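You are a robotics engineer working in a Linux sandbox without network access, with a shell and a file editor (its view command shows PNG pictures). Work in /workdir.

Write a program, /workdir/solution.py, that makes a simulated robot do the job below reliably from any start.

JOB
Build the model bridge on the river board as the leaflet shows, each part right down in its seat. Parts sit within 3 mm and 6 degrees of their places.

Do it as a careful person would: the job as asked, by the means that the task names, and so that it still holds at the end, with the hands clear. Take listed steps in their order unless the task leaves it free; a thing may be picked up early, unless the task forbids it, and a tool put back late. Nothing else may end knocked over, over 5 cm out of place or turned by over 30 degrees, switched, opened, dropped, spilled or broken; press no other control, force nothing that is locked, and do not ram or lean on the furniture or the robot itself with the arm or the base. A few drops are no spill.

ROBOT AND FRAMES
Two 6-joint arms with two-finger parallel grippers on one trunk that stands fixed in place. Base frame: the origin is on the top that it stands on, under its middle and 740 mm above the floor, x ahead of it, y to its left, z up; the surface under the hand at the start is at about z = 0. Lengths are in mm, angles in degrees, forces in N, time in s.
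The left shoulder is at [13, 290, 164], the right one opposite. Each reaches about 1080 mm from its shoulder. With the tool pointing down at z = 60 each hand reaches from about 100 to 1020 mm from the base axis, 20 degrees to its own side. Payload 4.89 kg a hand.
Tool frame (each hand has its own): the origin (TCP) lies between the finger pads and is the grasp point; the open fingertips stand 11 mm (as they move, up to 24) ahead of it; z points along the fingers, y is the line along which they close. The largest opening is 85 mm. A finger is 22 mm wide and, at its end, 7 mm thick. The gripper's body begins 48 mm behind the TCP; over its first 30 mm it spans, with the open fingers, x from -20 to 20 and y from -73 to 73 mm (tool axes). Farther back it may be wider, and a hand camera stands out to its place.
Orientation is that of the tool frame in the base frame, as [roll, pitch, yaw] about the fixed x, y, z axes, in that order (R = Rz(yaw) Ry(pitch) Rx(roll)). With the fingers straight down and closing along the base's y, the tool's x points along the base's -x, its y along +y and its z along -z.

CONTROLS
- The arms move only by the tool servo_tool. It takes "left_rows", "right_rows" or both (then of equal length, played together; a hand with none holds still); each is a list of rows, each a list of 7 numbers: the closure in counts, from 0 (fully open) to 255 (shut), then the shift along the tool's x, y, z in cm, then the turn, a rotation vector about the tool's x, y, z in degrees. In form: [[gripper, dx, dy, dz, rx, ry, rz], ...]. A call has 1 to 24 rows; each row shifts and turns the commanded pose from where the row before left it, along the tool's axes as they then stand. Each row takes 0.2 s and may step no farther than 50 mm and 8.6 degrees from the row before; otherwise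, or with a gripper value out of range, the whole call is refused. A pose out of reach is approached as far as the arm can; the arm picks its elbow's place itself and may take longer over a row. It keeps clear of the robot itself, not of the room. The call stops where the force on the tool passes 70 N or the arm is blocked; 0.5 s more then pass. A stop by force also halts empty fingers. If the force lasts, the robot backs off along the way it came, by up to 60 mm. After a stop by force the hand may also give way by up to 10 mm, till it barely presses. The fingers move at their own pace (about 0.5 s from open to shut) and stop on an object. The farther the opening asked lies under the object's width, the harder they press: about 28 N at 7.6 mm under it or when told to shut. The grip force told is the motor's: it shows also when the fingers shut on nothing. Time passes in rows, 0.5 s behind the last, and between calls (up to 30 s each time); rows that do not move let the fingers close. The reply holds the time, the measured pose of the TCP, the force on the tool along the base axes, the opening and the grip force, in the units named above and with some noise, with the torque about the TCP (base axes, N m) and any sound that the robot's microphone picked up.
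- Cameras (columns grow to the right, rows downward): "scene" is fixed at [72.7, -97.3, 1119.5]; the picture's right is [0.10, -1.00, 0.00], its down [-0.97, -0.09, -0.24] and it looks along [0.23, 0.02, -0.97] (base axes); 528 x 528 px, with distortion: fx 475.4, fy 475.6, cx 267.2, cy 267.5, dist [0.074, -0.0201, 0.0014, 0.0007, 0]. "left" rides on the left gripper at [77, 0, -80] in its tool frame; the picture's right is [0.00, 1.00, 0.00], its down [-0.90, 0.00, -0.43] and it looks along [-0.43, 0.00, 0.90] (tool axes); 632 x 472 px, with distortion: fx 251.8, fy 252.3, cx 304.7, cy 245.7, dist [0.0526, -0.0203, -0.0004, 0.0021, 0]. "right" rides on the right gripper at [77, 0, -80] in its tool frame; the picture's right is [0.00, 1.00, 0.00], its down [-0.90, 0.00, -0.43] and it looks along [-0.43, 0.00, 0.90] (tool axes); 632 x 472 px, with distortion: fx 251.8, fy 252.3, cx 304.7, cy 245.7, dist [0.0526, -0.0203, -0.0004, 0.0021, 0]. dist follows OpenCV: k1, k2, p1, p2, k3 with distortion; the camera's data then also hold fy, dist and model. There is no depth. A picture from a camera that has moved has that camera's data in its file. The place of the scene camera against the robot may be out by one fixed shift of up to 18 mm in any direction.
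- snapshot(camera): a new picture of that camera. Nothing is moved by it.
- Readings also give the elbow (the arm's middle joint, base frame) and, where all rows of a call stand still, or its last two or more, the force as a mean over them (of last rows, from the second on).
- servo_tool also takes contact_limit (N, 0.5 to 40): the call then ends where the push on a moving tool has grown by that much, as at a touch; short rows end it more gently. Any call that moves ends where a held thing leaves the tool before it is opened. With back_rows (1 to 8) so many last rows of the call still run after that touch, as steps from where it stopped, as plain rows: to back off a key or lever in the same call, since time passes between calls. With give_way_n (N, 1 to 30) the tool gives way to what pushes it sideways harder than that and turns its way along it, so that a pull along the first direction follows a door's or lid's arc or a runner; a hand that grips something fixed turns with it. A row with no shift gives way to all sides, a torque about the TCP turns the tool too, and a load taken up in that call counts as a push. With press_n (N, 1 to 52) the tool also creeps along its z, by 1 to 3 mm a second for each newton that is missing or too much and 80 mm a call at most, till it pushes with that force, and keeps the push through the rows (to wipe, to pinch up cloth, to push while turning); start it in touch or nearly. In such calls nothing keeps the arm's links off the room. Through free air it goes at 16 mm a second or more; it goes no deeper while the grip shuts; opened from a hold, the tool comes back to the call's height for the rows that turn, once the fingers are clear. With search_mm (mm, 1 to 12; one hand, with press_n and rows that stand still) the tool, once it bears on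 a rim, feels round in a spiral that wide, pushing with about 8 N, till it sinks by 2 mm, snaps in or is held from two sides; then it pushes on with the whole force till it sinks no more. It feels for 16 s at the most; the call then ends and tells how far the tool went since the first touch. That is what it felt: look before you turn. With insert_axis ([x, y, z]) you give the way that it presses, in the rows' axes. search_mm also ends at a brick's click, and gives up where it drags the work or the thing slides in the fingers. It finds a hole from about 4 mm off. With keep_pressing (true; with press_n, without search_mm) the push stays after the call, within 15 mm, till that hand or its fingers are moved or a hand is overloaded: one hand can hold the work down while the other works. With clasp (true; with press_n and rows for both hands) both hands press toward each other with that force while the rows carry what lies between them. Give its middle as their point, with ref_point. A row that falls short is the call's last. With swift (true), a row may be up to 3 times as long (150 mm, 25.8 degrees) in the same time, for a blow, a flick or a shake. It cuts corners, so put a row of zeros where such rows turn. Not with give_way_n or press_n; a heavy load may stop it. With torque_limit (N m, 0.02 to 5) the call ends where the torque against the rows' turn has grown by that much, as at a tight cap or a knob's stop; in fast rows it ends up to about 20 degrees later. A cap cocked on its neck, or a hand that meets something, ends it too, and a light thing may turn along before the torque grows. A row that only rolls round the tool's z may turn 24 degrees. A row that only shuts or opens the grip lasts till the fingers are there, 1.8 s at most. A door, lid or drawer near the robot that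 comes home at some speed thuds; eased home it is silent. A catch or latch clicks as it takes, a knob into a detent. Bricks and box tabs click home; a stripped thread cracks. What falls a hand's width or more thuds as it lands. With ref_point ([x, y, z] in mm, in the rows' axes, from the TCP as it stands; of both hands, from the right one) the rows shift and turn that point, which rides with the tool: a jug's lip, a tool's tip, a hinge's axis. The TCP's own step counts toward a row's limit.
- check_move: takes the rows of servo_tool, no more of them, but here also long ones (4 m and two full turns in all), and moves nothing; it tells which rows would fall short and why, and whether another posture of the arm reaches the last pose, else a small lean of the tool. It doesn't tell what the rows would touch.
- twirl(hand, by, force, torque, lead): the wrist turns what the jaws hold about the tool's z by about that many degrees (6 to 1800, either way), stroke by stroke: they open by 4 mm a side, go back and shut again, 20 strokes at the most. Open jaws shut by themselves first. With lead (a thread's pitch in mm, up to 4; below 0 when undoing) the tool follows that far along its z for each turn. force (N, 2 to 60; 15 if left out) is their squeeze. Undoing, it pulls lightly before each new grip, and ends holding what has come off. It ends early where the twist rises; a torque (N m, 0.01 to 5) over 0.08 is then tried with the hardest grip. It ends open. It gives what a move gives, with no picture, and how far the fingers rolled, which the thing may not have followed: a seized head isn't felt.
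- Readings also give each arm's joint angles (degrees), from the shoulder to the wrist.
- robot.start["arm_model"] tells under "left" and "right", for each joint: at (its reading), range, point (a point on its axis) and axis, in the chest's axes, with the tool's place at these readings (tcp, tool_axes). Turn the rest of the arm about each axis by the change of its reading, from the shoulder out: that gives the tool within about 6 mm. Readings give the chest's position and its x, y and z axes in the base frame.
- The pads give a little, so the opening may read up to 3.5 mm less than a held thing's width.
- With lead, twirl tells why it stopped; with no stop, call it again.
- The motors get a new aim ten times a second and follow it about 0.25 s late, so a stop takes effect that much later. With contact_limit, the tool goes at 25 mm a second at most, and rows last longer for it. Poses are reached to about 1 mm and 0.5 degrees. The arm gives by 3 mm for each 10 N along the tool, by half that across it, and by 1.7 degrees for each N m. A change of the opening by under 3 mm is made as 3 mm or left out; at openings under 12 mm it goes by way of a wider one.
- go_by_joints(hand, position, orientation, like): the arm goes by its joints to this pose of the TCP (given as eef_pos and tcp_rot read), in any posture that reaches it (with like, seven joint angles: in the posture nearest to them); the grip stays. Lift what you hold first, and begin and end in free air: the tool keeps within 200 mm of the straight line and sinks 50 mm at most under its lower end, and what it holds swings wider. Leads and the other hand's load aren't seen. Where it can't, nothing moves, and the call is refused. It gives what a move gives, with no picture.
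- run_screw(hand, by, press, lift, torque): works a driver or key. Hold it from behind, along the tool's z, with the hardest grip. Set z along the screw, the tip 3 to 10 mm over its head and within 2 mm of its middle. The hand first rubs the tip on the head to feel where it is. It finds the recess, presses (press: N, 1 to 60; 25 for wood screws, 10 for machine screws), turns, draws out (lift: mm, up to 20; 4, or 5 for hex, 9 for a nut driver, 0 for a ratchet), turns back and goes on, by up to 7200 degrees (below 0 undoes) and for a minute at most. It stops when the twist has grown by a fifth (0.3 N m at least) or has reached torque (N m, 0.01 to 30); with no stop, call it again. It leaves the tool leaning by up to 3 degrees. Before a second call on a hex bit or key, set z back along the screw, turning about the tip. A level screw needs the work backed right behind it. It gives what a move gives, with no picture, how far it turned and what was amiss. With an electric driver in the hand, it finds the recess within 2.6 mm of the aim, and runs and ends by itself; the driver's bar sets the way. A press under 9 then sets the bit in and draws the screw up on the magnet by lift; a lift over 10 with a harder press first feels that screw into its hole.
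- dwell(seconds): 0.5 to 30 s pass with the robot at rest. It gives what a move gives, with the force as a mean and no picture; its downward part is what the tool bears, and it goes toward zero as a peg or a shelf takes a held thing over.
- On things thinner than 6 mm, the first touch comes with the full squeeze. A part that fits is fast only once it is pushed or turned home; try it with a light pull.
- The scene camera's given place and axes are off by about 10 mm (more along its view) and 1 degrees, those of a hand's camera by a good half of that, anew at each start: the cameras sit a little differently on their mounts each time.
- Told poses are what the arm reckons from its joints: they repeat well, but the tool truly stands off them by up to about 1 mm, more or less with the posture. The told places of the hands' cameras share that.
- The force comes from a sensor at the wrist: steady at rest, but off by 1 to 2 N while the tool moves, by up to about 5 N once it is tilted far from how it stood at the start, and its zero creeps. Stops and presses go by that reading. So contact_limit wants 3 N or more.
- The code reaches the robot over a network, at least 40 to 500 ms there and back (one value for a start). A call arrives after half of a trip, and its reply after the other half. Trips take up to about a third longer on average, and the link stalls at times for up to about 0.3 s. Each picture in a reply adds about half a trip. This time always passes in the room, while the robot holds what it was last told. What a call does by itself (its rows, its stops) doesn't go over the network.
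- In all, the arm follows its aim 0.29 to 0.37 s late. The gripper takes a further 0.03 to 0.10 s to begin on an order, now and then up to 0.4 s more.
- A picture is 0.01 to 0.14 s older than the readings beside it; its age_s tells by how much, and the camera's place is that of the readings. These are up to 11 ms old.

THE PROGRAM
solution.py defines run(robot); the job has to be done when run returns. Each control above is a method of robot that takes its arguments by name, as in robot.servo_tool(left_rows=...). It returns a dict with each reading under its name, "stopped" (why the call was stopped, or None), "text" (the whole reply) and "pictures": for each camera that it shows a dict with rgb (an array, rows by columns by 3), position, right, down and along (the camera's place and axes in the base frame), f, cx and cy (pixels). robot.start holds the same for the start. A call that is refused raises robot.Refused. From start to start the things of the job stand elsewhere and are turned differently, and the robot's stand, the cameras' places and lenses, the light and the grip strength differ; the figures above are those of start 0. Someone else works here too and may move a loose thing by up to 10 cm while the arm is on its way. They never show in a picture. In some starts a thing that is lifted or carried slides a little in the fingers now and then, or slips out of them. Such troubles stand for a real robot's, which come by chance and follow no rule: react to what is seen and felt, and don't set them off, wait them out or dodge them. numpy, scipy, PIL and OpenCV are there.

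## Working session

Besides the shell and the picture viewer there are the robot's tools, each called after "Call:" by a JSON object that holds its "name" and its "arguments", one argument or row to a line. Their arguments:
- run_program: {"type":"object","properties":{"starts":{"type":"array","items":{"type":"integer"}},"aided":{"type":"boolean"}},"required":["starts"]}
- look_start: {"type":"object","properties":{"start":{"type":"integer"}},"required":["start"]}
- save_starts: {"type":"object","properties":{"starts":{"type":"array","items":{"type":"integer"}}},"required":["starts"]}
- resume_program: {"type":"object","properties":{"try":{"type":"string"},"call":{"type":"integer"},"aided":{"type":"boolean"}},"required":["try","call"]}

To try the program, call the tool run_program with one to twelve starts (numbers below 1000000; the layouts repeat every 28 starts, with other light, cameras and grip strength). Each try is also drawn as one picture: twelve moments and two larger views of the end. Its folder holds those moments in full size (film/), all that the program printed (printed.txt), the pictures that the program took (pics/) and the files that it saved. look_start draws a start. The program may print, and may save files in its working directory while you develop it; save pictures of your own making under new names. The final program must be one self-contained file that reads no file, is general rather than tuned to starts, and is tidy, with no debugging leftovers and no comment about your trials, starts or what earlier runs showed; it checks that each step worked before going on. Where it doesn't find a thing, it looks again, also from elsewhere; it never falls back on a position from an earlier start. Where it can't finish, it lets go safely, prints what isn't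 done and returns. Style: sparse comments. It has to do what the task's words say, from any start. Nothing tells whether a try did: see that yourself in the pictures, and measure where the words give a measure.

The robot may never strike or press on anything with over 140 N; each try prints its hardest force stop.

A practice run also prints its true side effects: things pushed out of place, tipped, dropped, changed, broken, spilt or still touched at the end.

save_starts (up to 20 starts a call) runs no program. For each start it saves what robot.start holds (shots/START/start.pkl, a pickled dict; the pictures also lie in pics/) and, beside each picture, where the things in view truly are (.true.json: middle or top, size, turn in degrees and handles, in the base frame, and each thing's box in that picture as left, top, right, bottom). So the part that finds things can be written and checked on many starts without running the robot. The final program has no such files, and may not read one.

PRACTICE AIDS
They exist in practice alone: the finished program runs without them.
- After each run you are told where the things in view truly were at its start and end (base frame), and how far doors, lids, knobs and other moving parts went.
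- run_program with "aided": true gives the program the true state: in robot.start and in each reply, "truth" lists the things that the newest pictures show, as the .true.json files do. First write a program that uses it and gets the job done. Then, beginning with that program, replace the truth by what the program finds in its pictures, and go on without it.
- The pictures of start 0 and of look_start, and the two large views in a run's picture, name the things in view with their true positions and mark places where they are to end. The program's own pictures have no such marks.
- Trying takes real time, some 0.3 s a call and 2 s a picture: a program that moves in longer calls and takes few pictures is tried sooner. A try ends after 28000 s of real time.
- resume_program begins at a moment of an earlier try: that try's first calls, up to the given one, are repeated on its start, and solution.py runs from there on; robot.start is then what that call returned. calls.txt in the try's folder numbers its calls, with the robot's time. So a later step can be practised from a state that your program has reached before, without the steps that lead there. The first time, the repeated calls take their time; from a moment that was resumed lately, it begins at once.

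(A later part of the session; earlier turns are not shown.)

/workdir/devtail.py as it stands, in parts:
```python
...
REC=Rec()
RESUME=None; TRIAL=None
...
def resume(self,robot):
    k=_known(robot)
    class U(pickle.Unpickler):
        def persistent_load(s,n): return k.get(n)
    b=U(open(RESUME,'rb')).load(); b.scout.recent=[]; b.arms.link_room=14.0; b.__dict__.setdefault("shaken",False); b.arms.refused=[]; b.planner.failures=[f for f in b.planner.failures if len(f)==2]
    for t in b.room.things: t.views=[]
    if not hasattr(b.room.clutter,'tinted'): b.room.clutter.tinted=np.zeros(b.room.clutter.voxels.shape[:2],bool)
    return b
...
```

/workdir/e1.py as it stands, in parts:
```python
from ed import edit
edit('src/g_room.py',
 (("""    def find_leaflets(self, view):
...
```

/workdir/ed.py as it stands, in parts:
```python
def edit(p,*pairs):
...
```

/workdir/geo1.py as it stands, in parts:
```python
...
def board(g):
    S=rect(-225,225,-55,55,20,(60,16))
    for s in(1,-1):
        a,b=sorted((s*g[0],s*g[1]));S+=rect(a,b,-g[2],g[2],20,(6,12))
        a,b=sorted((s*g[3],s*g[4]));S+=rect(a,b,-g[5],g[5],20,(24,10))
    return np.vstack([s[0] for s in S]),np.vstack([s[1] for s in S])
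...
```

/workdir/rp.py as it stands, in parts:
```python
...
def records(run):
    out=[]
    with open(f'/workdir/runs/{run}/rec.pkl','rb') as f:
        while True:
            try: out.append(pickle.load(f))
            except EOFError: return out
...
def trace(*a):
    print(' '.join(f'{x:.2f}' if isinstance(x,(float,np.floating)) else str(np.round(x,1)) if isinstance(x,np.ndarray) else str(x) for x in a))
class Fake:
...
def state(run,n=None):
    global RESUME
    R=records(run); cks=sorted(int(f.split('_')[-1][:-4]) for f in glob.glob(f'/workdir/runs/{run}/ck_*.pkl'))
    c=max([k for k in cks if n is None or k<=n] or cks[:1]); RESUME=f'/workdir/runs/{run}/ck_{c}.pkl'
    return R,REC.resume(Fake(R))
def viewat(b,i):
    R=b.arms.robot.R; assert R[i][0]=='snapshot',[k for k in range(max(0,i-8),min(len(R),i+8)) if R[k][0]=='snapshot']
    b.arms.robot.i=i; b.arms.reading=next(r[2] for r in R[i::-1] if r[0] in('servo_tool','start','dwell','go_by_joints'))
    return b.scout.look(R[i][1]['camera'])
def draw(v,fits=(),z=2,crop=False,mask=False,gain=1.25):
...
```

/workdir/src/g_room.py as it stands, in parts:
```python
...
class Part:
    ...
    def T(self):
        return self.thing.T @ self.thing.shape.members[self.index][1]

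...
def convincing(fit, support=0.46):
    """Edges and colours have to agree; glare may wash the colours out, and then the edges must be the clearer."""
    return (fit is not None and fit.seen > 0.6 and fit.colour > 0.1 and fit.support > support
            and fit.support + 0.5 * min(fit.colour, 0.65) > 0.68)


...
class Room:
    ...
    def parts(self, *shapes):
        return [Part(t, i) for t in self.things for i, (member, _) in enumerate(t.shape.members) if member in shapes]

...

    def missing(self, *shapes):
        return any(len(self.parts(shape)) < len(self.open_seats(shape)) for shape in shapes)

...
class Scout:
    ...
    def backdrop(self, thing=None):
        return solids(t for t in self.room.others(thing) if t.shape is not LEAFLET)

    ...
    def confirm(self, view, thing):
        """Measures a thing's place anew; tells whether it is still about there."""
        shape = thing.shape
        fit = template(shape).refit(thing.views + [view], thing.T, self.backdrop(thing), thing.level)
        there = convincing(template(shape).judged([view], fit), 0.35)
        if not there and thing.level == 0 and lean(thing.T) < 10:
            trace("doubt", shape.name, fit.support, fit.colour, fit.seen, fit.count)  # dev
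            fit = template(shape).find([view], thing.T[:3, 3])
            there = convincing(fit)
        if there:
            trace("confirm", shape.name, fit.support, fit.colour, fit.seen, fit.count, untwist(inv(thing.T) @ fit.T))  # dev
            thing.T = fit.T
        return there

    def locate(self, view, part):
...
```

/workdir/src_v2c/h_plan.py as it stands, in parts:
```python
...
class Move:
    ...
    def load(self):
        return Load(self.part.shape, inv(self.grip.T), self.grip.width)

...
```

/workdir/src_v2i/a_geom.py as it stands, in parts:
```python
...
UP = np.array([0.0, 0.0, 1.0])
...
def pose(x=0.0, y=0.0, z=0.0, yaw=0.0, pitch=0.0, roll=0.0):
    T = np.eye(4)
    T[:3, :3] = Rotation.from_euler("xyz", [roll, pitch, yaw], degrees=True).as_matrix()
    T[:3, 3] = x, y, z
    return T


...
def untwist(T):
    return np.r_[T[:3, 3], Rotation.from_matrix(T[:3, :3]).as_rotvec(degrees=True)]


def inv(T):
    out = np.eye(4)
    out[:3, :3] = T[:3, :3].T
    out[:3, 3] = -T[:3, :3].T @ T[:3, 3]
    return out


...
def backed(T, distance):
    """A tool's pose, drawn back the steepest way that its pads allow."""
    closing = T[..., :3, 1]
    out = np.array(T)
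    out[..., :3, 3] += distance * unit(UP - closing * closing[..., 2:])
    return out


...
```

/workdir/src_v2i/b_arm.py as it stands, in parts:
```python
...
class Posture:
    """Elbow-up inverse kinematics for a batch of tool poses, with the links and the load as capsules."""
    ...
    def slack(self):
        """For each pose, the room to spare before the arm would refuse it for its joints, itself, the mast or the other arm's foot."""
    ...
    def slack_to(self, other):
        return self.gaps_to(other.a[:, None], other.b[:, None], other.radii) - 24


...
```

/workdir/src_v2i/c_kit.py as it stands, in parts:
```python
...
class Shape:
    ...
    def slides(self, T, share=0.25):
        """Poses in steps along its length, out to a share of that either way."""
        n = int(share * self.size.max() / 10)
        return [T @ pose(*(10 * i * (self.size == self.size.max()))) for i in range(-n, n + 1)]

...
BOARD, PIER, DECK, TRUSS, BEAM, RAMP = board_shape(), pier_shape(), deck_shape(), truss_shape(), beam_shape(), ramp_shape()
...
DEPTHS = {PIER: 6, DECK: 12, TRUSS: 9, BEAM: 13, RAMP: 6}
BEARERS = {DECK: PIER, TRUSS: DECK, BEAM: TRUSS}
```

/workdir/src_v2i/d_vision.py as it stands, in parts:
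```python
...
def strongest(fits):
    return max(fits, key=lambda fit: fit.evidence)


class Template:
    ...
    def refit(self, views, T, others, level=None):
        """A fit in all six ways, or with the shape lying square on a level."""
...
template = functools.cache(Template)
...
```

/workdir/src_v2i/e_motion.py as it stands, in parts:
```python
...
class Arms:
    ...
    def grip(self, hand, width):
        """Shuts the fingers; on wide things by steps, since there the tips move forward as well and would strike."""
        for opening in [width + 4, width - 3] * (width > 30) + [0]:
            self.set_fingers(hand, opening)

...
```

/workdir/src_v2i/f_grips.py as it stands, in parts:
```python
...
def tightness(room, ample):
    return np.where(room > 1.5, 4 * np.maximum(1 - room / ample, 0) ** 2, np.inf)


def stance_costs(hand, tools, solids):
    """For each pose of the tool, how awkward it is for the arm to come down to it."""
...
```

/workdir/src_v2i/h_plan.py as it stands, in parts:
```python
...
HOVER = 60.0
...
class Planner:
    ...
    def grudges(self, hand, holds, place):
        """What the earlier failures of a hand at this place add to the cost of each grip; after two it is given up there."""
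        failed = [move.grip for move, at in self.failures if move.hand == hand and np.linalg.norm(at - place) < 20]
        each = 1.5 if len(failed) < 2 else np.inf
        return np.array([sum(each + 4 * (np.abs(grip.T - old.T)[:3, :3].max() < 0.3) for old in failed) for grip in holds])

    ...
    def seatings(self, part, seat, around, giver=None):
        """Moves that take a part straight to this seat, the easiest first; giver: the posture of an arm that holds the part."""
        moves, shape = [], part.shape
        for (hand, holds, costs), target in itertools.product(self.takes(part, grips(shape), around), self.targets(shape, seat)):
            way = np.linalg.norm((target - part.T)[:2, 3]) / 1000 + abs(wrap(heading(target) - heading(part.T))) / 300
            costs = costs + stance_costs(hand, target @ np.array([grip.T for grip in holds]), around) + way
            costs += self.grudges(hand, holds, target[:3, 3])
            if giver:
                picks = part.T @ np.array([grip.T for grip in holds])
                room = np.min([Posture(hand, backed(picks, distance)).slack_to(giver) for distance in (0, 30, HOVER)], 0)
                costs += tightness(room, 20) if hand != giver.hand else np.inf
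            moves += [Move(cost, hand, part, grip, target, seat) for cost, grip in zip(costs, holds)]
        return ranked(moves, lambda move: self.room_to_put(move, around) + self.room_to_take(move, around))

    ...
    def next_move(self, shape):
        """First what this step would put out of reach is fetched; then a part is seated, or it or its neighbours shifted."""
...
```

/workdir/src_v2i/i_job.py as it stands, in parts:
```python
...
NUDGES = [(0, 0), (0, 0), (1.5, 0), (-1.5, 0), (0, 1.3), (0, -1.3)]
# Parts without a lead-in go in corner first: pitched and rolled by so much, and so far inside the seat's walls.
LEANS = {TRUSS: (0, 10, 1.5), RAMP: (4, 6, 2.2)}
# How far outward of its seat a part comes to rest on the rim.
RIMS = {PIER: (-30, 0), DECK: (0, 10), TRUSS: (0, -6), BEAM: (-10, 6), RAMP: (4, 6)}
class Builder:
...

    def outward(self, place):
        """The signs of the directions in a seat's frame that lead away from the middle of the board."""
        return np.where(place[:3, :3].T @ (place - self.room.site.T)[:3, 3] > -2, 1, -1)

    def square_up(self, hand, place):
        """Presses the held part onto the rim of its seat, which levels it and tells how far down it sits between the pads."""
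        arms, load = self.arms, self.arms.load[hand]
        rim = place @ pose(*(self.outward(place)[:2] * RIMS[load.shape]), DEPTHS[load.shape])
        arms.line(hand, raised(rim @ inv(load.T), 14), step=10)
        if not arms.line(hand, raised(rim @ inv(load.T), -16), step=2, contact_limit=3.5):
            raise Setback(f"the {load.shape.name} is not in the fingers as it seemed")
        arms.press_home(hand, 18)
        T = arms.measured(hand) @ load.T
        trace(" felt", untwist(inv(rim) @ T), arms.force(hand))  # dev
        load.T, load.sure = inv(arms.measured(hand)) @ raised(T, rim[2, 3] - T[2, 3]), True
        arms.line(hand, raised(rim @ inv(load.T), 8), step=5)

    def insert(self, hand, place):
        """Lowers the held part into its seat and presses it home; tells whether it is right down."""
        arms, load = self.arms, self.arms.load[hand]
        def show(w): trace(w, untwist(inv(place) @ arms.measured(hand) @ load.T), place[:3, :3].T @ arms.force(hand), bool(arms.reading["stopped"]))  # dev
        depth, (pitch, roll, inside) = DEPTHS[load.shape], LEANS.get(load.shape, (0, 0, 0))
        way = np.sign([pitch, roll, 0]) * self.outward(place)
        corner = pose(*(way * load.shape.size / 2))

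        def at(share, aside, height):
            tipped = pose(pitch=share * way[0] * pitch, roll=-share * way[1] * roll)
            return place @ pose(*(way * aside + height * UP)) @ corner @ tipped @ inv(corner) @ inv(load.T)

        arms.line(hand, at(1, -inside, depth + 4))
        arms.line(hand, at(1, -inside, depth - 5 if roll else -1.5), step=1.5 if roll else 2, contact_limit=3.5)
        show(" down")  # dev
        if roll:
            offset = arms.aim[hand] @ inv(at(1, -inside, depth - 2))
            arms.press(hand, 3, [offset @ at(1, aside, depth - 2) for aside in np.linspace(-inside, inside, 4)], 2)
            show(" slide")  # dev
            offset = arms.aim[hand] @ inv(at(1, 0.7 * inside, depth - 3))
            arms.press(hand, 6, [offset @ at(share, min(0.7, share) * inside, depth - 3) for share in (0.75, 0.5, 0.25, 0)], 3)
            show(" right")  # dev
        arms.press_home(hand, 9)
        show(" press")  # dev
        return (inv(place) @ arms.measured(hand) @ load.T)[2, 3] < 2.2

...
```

View /workdir/t.png

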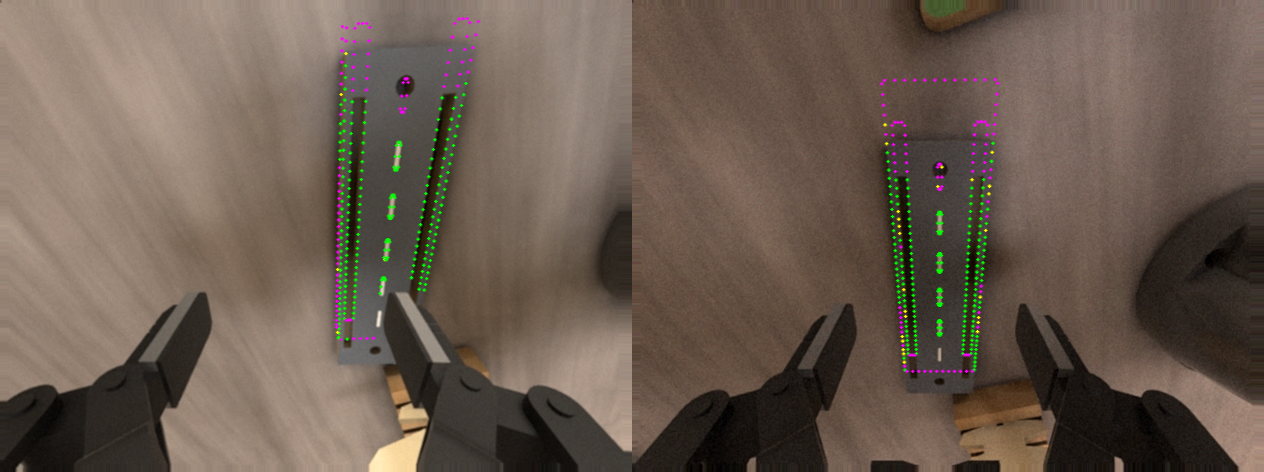

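```bash
cd /workdir && export OMP_NUM_THREADS=1 OPENBLAS_NUM_THREADS=1 && cat > e.py <<'E'
from ed import edit
edit('src/g_room.py',
("""            there = convincing(fit)
        if there:
""","""            there = convincing(fit)
        if there and shape is DECK and thing.level is not None:
            # The road's dashes match just as well when they are one or two off.
            fit = strongest(template(shape).refit([view], fit.T @ pose(x), self.backdrop(thing), thing.level) for x in range(-56, 57, 28))
        if there:
"""),
("""    def missing(self, *shapes):
""","""    def outward(self, place):
        \"\"\"The signs of the directions in a seat's frame that lead away from the middle of the board.\"\"\"
        return np.where(place[:3, :3].T @ (place - self.site.T)[:3, 3] > -2, 1, -1)

    def leaning(self, shape, place, share=1.0, aside=0.0, height=0.0):
        \"\"\"A part's pose on its way into a seat, with this share of its lean, and its low corner so far outward and up.\"\"\"
        pitch, roll, _ = LEANS.get(shape, (0, 0, 0))
        way = np.sign([pitch, roll, 0]) * self.outward(place)
        corner, tipped = pose(*(way * shape.size / 2)), pose(pitch=share * way[0] * pitch, roll=-share * way[1] * roll)
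        return place @ pose(*(way * aside + height * UP)) @ corner @ tipped @ inv(corner)

    def missing(self, *shapes):
"""))
edit('src/c_kit.py',
("""BEARERS = {DECK: PIER, TRUSS: DECK, BEAM: TRUSS}
""","""BEARERS = {DECK: PIER, TRUSS: DECK, BEAM: TRUSS}
# Parts without a lead-in go in corner first: pitched and rolled by so much, and so far inside the seat's walls.
LEANS = {TRUSS: (0, 10, 1.5), RAMP: (4, 6, 2.2)}
"""))
edit('src/i_job.py',
("""# Parts without a lead-in go in corner first: pitched and rolled by so much, and so far inside the seat's walls.
LEANS = {TRUSS: (0, 10, 1.5), RAMP: (4, 6, 2.2)}
""",""),
("""    def outward(self, place):
        \"\"\"The signs of the directions in a seat's frame that lead away from the middle of the board.\"\"\"
        return np.where(place[:3, :3].T @ (place - self.room.site.T)[:3, 3] > -2, 1, -1)

""",""),
("self.outward(place)[:2]","self.room.outward(place)[:2]"),
("""        depth, (pitch, roll, inside) = DEPTHS[load.shape], LEANS.get(load.shape, (0, 0, 0))
        way = np.sign([pitch, roll, 0]) * self.outward(place)
        corner = pose(*(way * load.shape.size / 2))

        def at(share, aside, height):
            tipped = pose(pitch=share * way[0] * pitch, roll=-share * way[1] * roll)
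            return place @ pose(*(way * aside + height * UP)) @ corner @ tipped @ inv(corner) @ inv(load.T)
""","""        depth, (_, roll, inside) = DEPTHS[load.shape], LEANS.get(load.shape, (0, 0, 0))

        def at(share, aside, height):
            return self.room.leaning(load.shape, place, share, aside, height) @ inv(load.T)
"""))
edit('src/h_plan.py',
("""            costs = costs + stance_costs(hand, target @ np.array([grip.T for grip in holds]), around) + way
            costs += self.grudges(hand, holds, target[:3, 3])
            if giver:
                picks = part.T @ np.array([grip.T for grip in holds])
                room = np.min([Posture(hand, backed(picks, distance)).slack_to(giver) for distance in (0, 30, HOVER)], 0)
""","""            tools = np.array([grip.T for grip in holds])
            costs = costs + stance_costs(hand, target @ tools, around) + way + self.grudges(hand, holds, target[:3, 3])
            costs += np.minimum(tightness(Posture(hand, self.room.leaning(shape, target) @ tools).slack(), 10), 12)
            if giver:
                room = np.min([Posture(hand, backed(part.T @ tools, distance)).slack_to(giver) for distance in (0, 30, HOVER)], 0)
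"""))
E
python e.py && python mk.py && cat load.py && cat > t_r.py <<'E'
exec(open('/workdir/rp.py').read())
import re
R,b=state('042_start123',230)
m=b.planner.next_move(RAMP); print(m.hand,m.cost,m.target[:3,3],untwist(m.grip.T),m.seat is not None)
for run in sorted(glob.glob('/workdir/runs/04[02]_start*')):
    run=run.split('/')[-1]
    try: L=open(f'/workdir/runs/{run}/trace.txt').read().split('\n')
    except Exception: continue
    for l in L:
        mm=re.match(r'#(\d+) confirm deck',l)
        if mm:
            i=int(mm[1]); R,b=state(run,i-1)
            if not b.room.parts(DECK) or R[i][0]!='snapshot': continue
            th=b.room.parts(DECK)[0].thing
            if th.level is None: continue
            v=viewat(b,i); print(run,l[:100]); T=th.T; t=time.time()
            b.scout.confirm(v,th); print('    ',round(time.time()-t,2))
E
python t_r.py
```

```text
2402 lines
import glob
for f in sorted(glob.glob('/workdir/src/*.py')): exec(compile(open(f).read(),f,'exec'))
exec(open('/workdir/devtail.py').read())
from dev import *
NAMES={'river board':BOARD,'bridge pier':PIER,'road deck':DECK,'bridge truss':TRUSS,'cross beam':BEAM,'road ramp':RAMP,'truss holder':HOLDER,'leaflet':LEAFLET}
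def tpose(t): return pose(*t['centre'][:2],t['foot_top_z'][0],t['yaw']+(90 if t['name']=='leaflet' else 0))
  chart ramp left 2.38 True True 10
left 2.379221347606787 [ 204.64 -173.64   15.8 ] [ 14.     0.    33.42   0.   180.     0.  ] True
040_start100 #83 confirm deck 0.85 0.85 1.00 330 [0.1 -0.5 -0.1 -0.3 0.1 0.0]
confirm deck 0.85 0.85 1.00 330 [ 0.1 -0.5 -0.1 -0.3  0.1  0. ]
     0.13
040_start102 #83 confirm deck 0.87 0.83 0.98 318 [1.2 -0.1 -0.1 0.0 -0.2 -0.0]
confirm deck 0.86 0.83 0.98 318 [ 1.2 -0.1 -0.1  0.  -0.2 -0. ]
     0.14
040_start103 #87 confirm deck 0.87 0.88 0.70 247 [-0.2 1.0 0.2 0.1 0.1 0.1]
confirm deck 0.87 0.88 0.70 247 [-0.2  1.   0.2  0.1  0.1  0.1]
     0.11
040_start104 #89 confirm deck 0.82 0.83 1.00 330 [1.6 -1.2 -0.6 0.2 0.1 -0.1]
confirm deck 0.82 0.83 1.00 330 [ 1.6 -1.2 -0.6  0.2  0.1 -0.1]
     0.13
040_start105 #93 confirm deck 0.84 0.88 1.00 348 [0.7 0.1 0.3 0.2 0.0 -0.1]
confirm deck 0.84 0.88 1.00 348 [ 0.7  0.1  0.4  0.2  0.  -0.1]
     0.13
040_start106 #86 confirm deck 0.84 0.82 1.00 330 [2.6 -1.4 0.1 -0.1 0.0 0.1]
confirm deck 0.84 0.82 1.00 330 [ 2.6 -1.4  0.1 -0.1  0.   0.1]
     0.13
040_start107 #86 confirm deck 0.79 0.78 1.00 330 [1.4 -0.8 0.5 0.3 -0.0 0.0]
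confirm deck 0.79 0.78 1.00 330 [ 1.4 -0.8  0.5  0.3 -0.   0. ]
     0.13
040_start108 #90 confirm deck 0.77 0.79 0.88 295 [-0.0 -0.4 0.7 -0.1 -0.1 -0.2]
confirm deck 0.77 0.79 0.88 295 [-0.  -0.4  0.7 -0.1 -0.1 -0.2]
     0.12
040_start110 #88 confirm deck 0.88 0.88 1.00 330 [0.2 -0.0 0.7 -0.1 -0.2 -0.1]
confirm deck 0.88 0.88 1.00 330 [ 0.2 -0.   0.7 -0.1 -0.2 -0.1]
     0.13
040_start111 #124 confirm deck 0.86 0.87 1.00 330 [0.3 -0.2 0.6 -0.1 -0.0 -0.0]
confirm deck 0.86 0.87 1.00 330 [ 0.3 -0.2  0.6 -0.1 -0.  -0. ]
     0.13
042_start112 #88 confirm deck 0.86 0.84 1.00 330 [-0.6 -0.9 -0.0 0.3 0.0 -0.1]
confirm deck 0.86 0.84 1.00 330 [-0.6 -0.9 -0.   0.3  0.  -0.1]
     0.13
042_start113 #86 confirm deck 0.85 0.82 1.00 330 [-0.3 1.0 -0.2 -0.2 -0.2 -0.0]
confirm deck 0.85 0.82 1.00 330 [-0.3  1.  -0.2 -0.2 -0.2 -0. ]
     0.13
042_start114 #80 confirm deck 0.78 0.82 1.00 330 [-3.9 -0.6 -0.0 0.1 0.1 -0.0]
confirm deck 0.78 0.82 1.00 330 [-3.9 -0.6 -0.   0.1  0.1 -0. ]
     0.13
042_start115 #85 confirm deck 0.88 0.90 1.00 330 [0.7 0.2 0.2 -0.1 -0.1 -0.1]
confirm deck 0.88 0.90 1.00 330 [ 0.7  0.2  0.2 -0.1 -0.1 -0.1]
     0.13
042_start116 #89 confirm deck 0.77 0.81 0.81 264 [-2.1 -0.1 0.4 0.2 -0.1 0.1]
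confirm deck 0.77 0.81 0.81 264 [-2.1 -0.1  0.4  0.2 -0.1  0.1]
     0.12
042_start117 #84 confirm deck 0.90 0.84 0.99 311 [0.7 0.1 -0.3 -0.0 0.2 -0.0]
confirm deck 0.90 0.84 0.99 311 [ 0.7  0.1 -0.3 -0.   0.2 -0. ]
     0.13
042_start118 #87 confirm deck 0.80 0.82 0.95 302 [0.1 0.8 0.3 0.2 -0.0 0.1]
confirm deck 0.80 0.82 0.95 301 [ 0.1  0.8  0.3  0.2 -0.   0.1]
     0.13
042_start119 #85 confirm deck 0.46 0.66 0.86 292 [-0.6 -0.1 0.6 0.1 0.0 0.2]
confirm deck 0.47 0.78 0.88 296 [-28.6  -0.2   0.5   0.1   0.    0.2]
     0.12
042_start120 #97 confirm deck 0.87 0.89 1.00 330 [2.3 -0.9 0.3 -0.1 -0.1 -0.0]
confirm deck 0.87 0.89 1.00 330 [ 2.3 -0.9  0.3 -0.1 -0.1 -0. ]
     0.13
042_start121 #124 confirm deck 0.84 0.75 1.00 338 [-1.6 0.2 0.2 0.2 -0.1 -0.0]
confirm deck 0.84 0.75 1.00 338 [-1.6  0.2  0.2  0.2 -0.1 -0. ]
     0.13
042_start122 #80 confirm deck 0.60 0.61 0.77 319 [-31.5 55.7 0.4 -0.1 0.2 2.7]
doubt deck 0.13 -0.31 1.00 330
confirm deck 0.77 0.67 0.86 315 [-3.5 57.   0.2 -0.1  0.1  2.7]
     0.24
042_start122 #87 confirm deck 0.52 0.36 1.00 330 [-0.0 -0.8 0.3 0.1 -0.2 -0.0]
confirm deck 0.74 0.53 1.00 342 [27.9 -0.8  0.3  0.1 -0.  -0. ]
     0.13
042_start123 #87 confirm deck 0.86 0.77 0.99 316 [4.1 -0.9 0.4 -0.1 -0.1 -0.1]
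confirm deck 0.86 0.77 0.99 316 [ 4.1 -0.9  0.4 -0.  -0.1 -0.1]
     0.12
```

```bash
cd /workdir && export OMP_NUM_THREADS=1 OPENBLAS_NUM_THREADS=1 && grep -n "deck" -A1 runs/042_start119/trace.txt | head -32 | cut -c1-160 && cat > t_r.py <<'E'
exec(open('/workdir/rp.py').read())
R,b=state('042_start119',84)
part=b.room.parts(DECK)[0]; print(untwist(part.T))
v=viewat(b,85); ims=[]
for x in (0,-28,28):
    f=template(DECK).refit([v],part.T@pose(x),b.scout.backdrop(part.thing),0.0)
    print(x,f.support,f.evidence,f.colour,f.seen,untwist(f.T))
    ims.append(draw(v,[f],z=1))
cv2.imwrite('t.png',np.hstack(ims[:2]))
E
python t_r.py
```

```text
15:#30 found deck [228.2 432.5] 169.16 0.57 0.64 0.79
16-#30 found ramp [496.7 -285.6] -106.73 0.80 0.76 0.74
--
55:#81   chart deck right 2.97 True True 13
56:#81 move deck right 2.97 [228.2 432.5 21.4] 169.16 0.11 78 to [259.0 -12.4 47.9] True
57:#85 confirm deck 0.46 0.66 0.86 292 [-0.6 -0.1 0.6 0.1 0.0 0.2]
58-#90 took False 57.90 [0.4 -0.1 0.7 -0.2 0.2 0.2] [-0.0 -0.2 0.1]
--
74:#113 SEATED deck 330 0.89 [-0.0 -0.0 0.1 -0.0 -0.0 -0.1] 0.89 [-0.0 -0.1 0.1 -0.1 -0.0 -0.1] 184.90
75:#113   rise deck 0.13 0.03
76-#113 CHECKPOINT
[228.2  432.5   -0.08  -0.04  -0.16 169.16]
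0 0.45598949528575716 29.544290273777484 0.6615651845932007 0.862500011920929 [228.81 432.51   0.52  -0.03  -0.   169.4 ]
-28 0.47027284143211695 32.00404708417559 0.7806857824325562 0.875 [256.31 427.37   0.42  -0.05  -0.02 169.39]
28 0.4201148193552684 20.08431565511068 0.7019672393798828 0.762499988079071 [201.2  437.68   0.42   0.02  -0.01 169.4 ]
```

View /workdir/t.png

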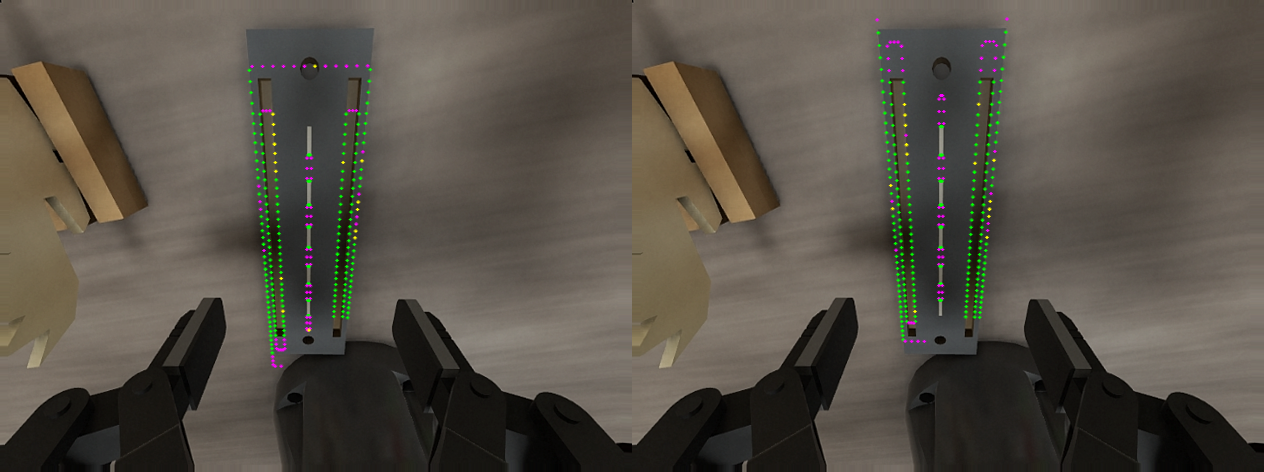

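```bash
cd /workdir && export OMP_NUM_THREADS=1 OPENBLAS_NUM_THREADS=1 && cat > e.py <<'E'
from ed import edit
edit('src/g_room.py',
("""        if there and shape is DECK and thing.level is not None:
            # The road's dashes match just as well when they are one or two off.
            fit = strongest(template(shape).refit([view], fit.T @ pose(x), self.backdrop(thing), thing.level) for x in range(-56, 57, 28))
""","""        if there and thing.level is not None:
            # Long edges match just as well when the fit has slid along them.
            fit = strongest(template(shape).refit([view], T, self.backdrop(thing), thing.level) for T in shape.slides(fit.T))
"""))
E
python e.py && cat > t_r.py <<'E'
exec(open('/workdir/rp.py').read())
import re,io,contextlib,sys
n=0
for run in sorted(glob.glob('/workdir/runs/0'+sys.argv[1]+'_start*')):
    run=run.split('/')[-1]
    try: L=open(f'/workdir/runs/{run}/trace.txt').read().split('\n')
    except Exception: continue
    R=records(run); cks=sorted(int(f.split('_')[-1][:-4]) for f in glob.glob(f'/workdir/runs/{run}/ck_*.pkl'))
    mv=None
    for l in L:
        m2=re.match(r'#(\d+) move (\w+) \w+ \S+ \[(.*?)\]',l)
        if m2: mv=(int(m2[1]),m2[2],np.array(m2[3].split(),float))
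        mm=re.match(r'#(\d+) confirm (\w+) (\S+) .*\[(.*)\]',l)
        if mm and mv and mm[2] in (mv[1],'rack'):
            i=int(mm[1]); RESUME=f'/workdir/runs/{run}/ck_{max(k for k in cks if k<=mv[0])}.pkl'; b=REC.resume(Fake(R))
            ths=[t for t in b.room.things if t.shape.name==mm[2]]
            if not ths or R[i][0]!='snapshot': continue
            th=min(ths,key=lambda t:np.linalg.norm(t.T[:2,3]-mv[2][:2])); far=np.linalg.norm(th.T[:2,3]-mv[2][:2]); mv=None
            if th.level is None or far>60: continue
            v=viewat(b,i); T=th.T; t=time.time(); o=io.StringIO()
            with contextlib.redirect_stdout(o): b.scout.confirm(v,th)
            d=untwist(inv(T)@th.T)-np.array(mm[4].split(),float); n+=1
            if np.abs(d).max()>0.6: print(run,l[:90],'\n     ',o.getvalue().strip()[-90:],round(time.time()-t,2))
print(n)
E
python t_r.py '4[02]' | tail -60
```

```text
040_start102 #249 confirm ramp 0.75 0.83 1.00 216 [0.5 0.4 0.6 -0.0 0.1 -0.2] 
      confirm ramp 0.73 0.81 1.00 216 [-1.   0.4  2.   0.   0.4 -0.2] 0.11
040_start108 #167 confirm rack 0.57 0.67 1.00 431 [-0.0 0.3 -0.3 0.0 -0.3 -0.1] 
      confirm rack 0.68 0.56 1.00 428 [-31.1   0.2  -0.1   0.   -0.    0.1] 0.32
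040_start108 #175 confirm rack 0.67 0.80 0.91 444 [0.1 -0.1 0.4 -0.2 0.1 -0.1] 
      confirm rack 0.71 0.84 0.88 467 [10.5 -0.2  0.3 -0.2 -0.  -0.1] 0.32
040_start110 #166 confirm ramp 0.58 0.79 1.00 210 [0.3 -0.1 0.6 0.2 -0.4 0.3] 
      confirm ramp 0.62 0.77 1.00 210 [-0.6 -0.1  1.6  0.1  0.   0.3] 0.12
040_start111 #166 confirm rack 0.65 0.75 0.89 343 [-0.2 0.3 0.4 0.0 -0.2 0.0] 
      confirm rack 0.66 0.71 0.85 500 [10.2  0.3 -0.3  0.1 -0.   0.1] 0.47
040_start111 #284 confirm ramp 0.60 0.86 1.00 210 [1.0 -0.3 -1.4 0.1 0.4 0.1] 
      confirm ramp 0.60 0.84 1.00 210 [ 0.5 -0.5 -0.4 -0.   0.5  0.1] 0.11
042_start116 #280 confirm ramp 0.43 0.80 1.00 210 [2.3 0.5 -2.1 -1.1 -0.8 -1.4] 
      confirm ramp 0.43 0.77 1.00 210 [ 1.2  0.5 -0.1 -1.1 -0.6 -1.4] 0.11
042_start119 #85 confirm deck 0.46 0.66 0.86 292 [-0.6 -0.1 0.6 0.1 0.0 0.2] 
      confirm deck 0.88 0.83 0.90 302 [-14.6  -0.2   0.5   0.2   0.1   0.2] 0.22
042_start119 #255 confirm ramp 0.65 0.83 1.00 216 [2.3 0.9 -1.4 0.2 0.1 -0.3] 
      confirm ramp 0.66 0.83 1.00 216 [ 3.2  0.8 -2.1  0.  -0.2 -0.2] 0.11
042_start122 #80 confirm deck 0.60 0.61 0.77 319 [-31.5 55.7 0.4 -0.1 0.2 2.7] 
      t deck 0.13 -0.31 1.00 330
confirm deck 0.77 0.67 0.86 315 [-3.5 57.   0.2 -0.1  0.1  2.7] 0.35
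042_start122 #87 confirm deck 0.52 0.36 1.00 330 [-0.0 -0.8 0.3 0.1 -0.2 -0.0] 
      confirm deck 0.74 0.53 1.00 342 [27.9 -0.8  0.3  0.1 -0.  -0. ] 0.25
042_start123 #137 confirm rack 0.41 0.73 0.88 287 [0.3 0.0 0.0 0.5 -0.1 -0.2] 
      confirm rack 0.56 0.72 0.75 325 [21.5  0.3 -0.   0.8 -0.1  0.2] 0.29
246
```

```bash
cd /workdir && for r in 040_start108 040_start111 042_start123; do echo $r; grep -n "rack\|slot\|truss" runs/$r/trace.txt | grep -v "rise\|chart\|still" | cut -c1-150; done
```

```text
040_start108
17:#34 found rack [422.5 -70.0] 73.28 0.51 0.79 1.00
86:#135 move truss right 1.62 [401.1 -63.6 81.2] 73.28 0.20 26 to [253.5 19.3 53.4] True
87:#141 confirm rack 0.75 0.65 0.91 501 [-0.2 -1.1 -0.6 -0.2 -0.0 -0.1]
88:#141  slot 0.86 283 [0.3 -0.4 -0.6 -0.3 -0.1 -0.1]
101:#159 SEATED truss 133 0.84 [-0.1 0.0 -0.2 0.0 0.2 0.0] 0.84 [-0.1 0.0 -0.2 0.0 0.2 0.0] 371.10
105:#159 move truss right 1.68 [444.0 -76.7 80.8] 73.18 0.41 26 to [297.1 19.4 53.4] True
106:#163 confirm rack 0.83 0.79 0.95 440 [0.5 -0.2 -0.1 0.1 -0.0 -0.1]
107:#163  slot 0.58 311 [31.0 -0.3 0.2 -0.2 0.0 -0.1]
110:#163 move truss right 1.72 [453.6 -46.7 80.8] 72.98 0.47 26 to [297.1 19.4 53.4] True
111:#167 confirm rack 0.57 0.67 1.00 431 [-0.0 0.3 -0.3 0.0 -0.3 -0.1]
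112:#167  slot 0.81 281 [-30.8 -0.3 -0.1 -0.1 0.1 0.2]
115:#167 move truss right 1.68 [444.4 -76.4 80.4] 73.07 0.61 26 to [297.1 19.4 53.4] True
116:#171 confirm rack 0.79 0.76 0.96 444 [-0.2 0.3 -0.1 -0.0 0.1 -0.1]
117:#171  slot 0.70 276 [-10.4 0.0 -0.2 0.0 -0.1 -0.0]
120:#171 move truss right 1.67 [441.0 -86.4 80.1] 73.00 0.63 26 to [297.1 19.4 53.4] True
121:#175 confirm rack 0.67 0.80 0.91 444 [0.1 -0.1 0.4 -0.2 0.1 -0.1]
122:#175  slot 0.83 306 [10.7 -0.4 -0.3 -0.1 -0.3 -0.0]
125:#175 move truss right 1.69 [444.1 -76.3 80.3] 72.89 1.02 26 to [297.1 19.4 53.4] True
126:#179 confirm rack 0.71 0.76 0.95 294 [-0.2 -0.1 -0.3 -0.0 0.0 0.1]
127:#179  slot 0.79 281 [-0.2 0.0 0.1 0.0 -0.8 -0.1]
142:#197 SEATED truss 133 0.82 [0.2 -0.7 -0.3 -0.5 0.0 -0.0] 0.76 [-4.9 -0.4 -5.2 -0.2 -3.8 -0.0] 445.70
040_start111
16:#33 found rack [431.6 34.3] 90.36 0.56 0.80 1.00
99:#157 move truss left 1.50 [409.3 34.3 81.6] 90.36 0.24 26 to [315.9 31.5 53.4] True
100:#162 confirm rack 0.77 0.72 0.91 503 [0.3 -0.8 -1.1 0.0 -0.1 0.0]
101:#162  slot 0.71 276 [-10.4 -0.0 -0.3 -0.1 -0.0 -0.1]
104:#162 move truss left 1.52 [410.1 24.0 80.2] 90.32 0.24 26 to [315.9 31.5 53.4] True
105:#166 confirm rack 0.65 0.75 0.89 343 [-0.2 0.3 0.4 0.0 -0.2 0.0]
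106:#166  slot 0.85 307 [10.6 -0.2 -0.6 -0.1 -0.1 0.0]
109:#166 move truss left 1.51 [409.9 34.0 80.1] 90.35 0.42 26 to [315.9 31.5 53.4] True
110:#170 confirm rack 0.76 0.72 0.91 504 [0.2 -0.0 0.3 0.0 0.1 0.1]
111:#170  slot 0.78 133 [0.2 -0.2 -0.0 -0.1 -0.2 0.0]
124:#188 SEATED truss 275 0.88 [-0.3 -0.5 -0.2 -0.3 0.2 0.0] 0.88 [-0.3 -0.5 -0.3 -0.3 0.2 0.0] 429.40
128:#188 move truss left 1.60 [453.9 34.6 81.3] 90.48 0.11 26 to [272.9 31.2 53.0] True
129:#192 confirm rack 0.86 0.83 0.95 441 [-0.3 -0.1 -0.9 -0.0 0.1 -0.1]
130:#192  slot 0.79 133 [0.2 -0.1 -0.1 -0.1 -0.1 0.0]
146:#214 SEATED truss 268 0.89 [0.0 -0.0 -0.5 0.0 0.1 -0.2] 0.89 [0.1 -0.0 -0.6 0.0 0.1 -0.2] 489.00
042_start123
14:#31 found rack [325.5 -20.4] 97.62 0.56 0.70 1.00
74:#106 move truss right 1.42 [303.5 -24.0 81.1] 97.62 0.52 26 to [180.5 -14.6 53.5] True
75:#111 confirm rack 0.68 0.66 0.91 467 [-1.3 -0.0 -0.5 -0.1 0.6 -0.2]
76:#111  slot 0.81 279 [0.4 -0.7 -0.3 -0.8 -0.2 -0.2]
89:#129 SEATED truss 179 0.79 [0.1 -0.1 -0.1 -0.4 -0.1 0.1] 0.71 [1.4 -0.6 10.2 -1.2 2.5 -0.2] 211.70
93:#129 move truss right 1.48 [347.0 -18.8 80.8] 97.39 0.36 26 to [223.5 -13.7 53.6] True
94:#133 confirm rack 0.80 0.77 0.96 291 [-0.4 0.1 -0.7 0.2 -0.1 0.2]
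95:#133  slot 0.57 281 [-21.2 -1.3 0.1 -1.8 0.0 -0.3]
98:#133 move truss right 1.47 [349.2 -40.4 80.2] 97.23 1.93 26 to [223.5 -13.7 53.6] True
99:#137 confirm rack 0.41 0.73 0.88 287 [0.3 0.0 0.0 0.5 -0.1 -0.2]
100:#137  slot 0.72 167 [21.1 1.7 0.3 1.4 0.0 0.6]
103:#137 move truss right 1.48 [347.1 -19.3 80.2] 97.54 0.05 26 to [223.5 -13.7 53.6] True
104:#141 confirm rack 0.79 0.83 0.96 300 [0.3 -0.3 -0.1 0.1 0.1 0.1]
105:#141  slot 0.58 303 [9.6 -1.8 0.0 -2.0 0.2 -0.5]
108:#141 move truss right 1.50 [345.6 -9.1 80.0] 97.11 1.98 26 to [223.5 -13.7 53.6] True
109:#145 confirm rack 0.39 0.74 1.00 293 [-0.2 -0.2 -0.8 -1.7 -0.0 -0.0]
110:#145  slot 0.64 277 [-8.5 -0.4 -0.3 0.6 -0.7 -0.1]
113:#145 move truss right 1.50 [345.8 -18.7 79.7] 97.02 3.02 26 to [223.5 -13.7 53.6] True
114:#149 confirm rack 0.66 0.78 0.94 311 [-0.1 0.8 0.8 1.6 -0.2 0.5]
115:#149  slot 0.71 184 [-0.9 1.3 0.5 1.1 0.4 0.0]
130:#167 SEATED truss 177 0.76 [0.2 -0.7 -0.3 -0.9 -0.2 0.1] 0.78 [0.2 -0.9 -0.3 -1.1 -0.2 0.1] 257.50
```

```bash
cd /workdir && python - <<'E'
import glob,re
n=0
for f in sorted(glob.glob('runs/*/trace.txt')):
    L=[l for l in open(f) if ' slot ' in l]
    v=[(re.match(r'#(\d+)\s+slot (\S+) (\d+) \[(\S+) (\S+)',l).groups()) for l in L]
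    n+=len(v)
    if any(abs(float(x[3]))>3 for x in v): print(f.split('/')[1],' | '.join(' '.join(x[:4]) for x in v))
print(n)
E
```

```text
016_start18 118 0.72 280 -11.0 | 121 0.78 315 11.0 | 124 0.69 300 0.1 | 145 0.58 315 9.9 | 148 0.56 311 18.4 | 151 0.69 159 -28.4 | 154 0.76 301 0.0
020_start33 113 0.77 133 0.4 | 135 0.71 276 -10.6 | 138 0.85 297 10.7 | 141 0.71 276 -10.3 | 144 0.76 142 10.5 | 147 0.84 280 0.0
029_start61 116 0.61 311 31.2 | 120 0.82 139 -31.2 | 124 0.85 133 0.1 | 146 0.86 133 0.0
030_start68 113 0.60 310 28.5 | 117 0.77 139 -28.2 | 121 0.83 139 0.1 | 143 0.61 310 28.5 | 147 0.83 282 -28.3 | 151 0.83 293 0.1
030_start73 118 0.71 276 -11.4 | 122 0.84 302 11.3 | 126 0.82 289 0.5 | 152 0.76 133 0.2
032_start77 126 0.62 310 37.8 | 130 0.84 129 0.1 | 152 0.82 137 -37.6 | 156 0.82 129 0.3
034_start82 277 0.81 133 -14.9 | 281 0.79 139 0.3 | 307 0.79 118 -1.0
037_start21 115 0.62 281 11.8 | 119 0.68 276 -1.2 | 150 0.81 283 -0.3
040_start107 108 0.71 279 -10.2 | 112 0.83 309 10.5 | 116 0.84 287 -0.0 | 138 0.82 289 -0.0
040_start108 141 0.86 283 0.3 | 163 0.58 311 31.0 | 167 0.81 281 -30.8 | 171 0.70 276 -10.4 | 175 0.83 306 10.7 | 179 0.79 281 -0.2
040_start111 162 0.71 276 -10.4 | 166 0.85 307 10.6 | 170 0.78 133 0.2 | 192 0.79 133 0.2
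042_start117 109 0.63 311 28.4 | 113 0.82 139 -28.3 | 117 0.90 292 0.1 | 139 0.88 288 0.1
042_start123 111 0.81 279 0.4 | 133 0.57 281 -21.2 | 137 0.72 167 21.1 | 141 0.58 303 9.6 | 145 0.64 277 -8.5 | 149 0.71 184 -0.9
215
```

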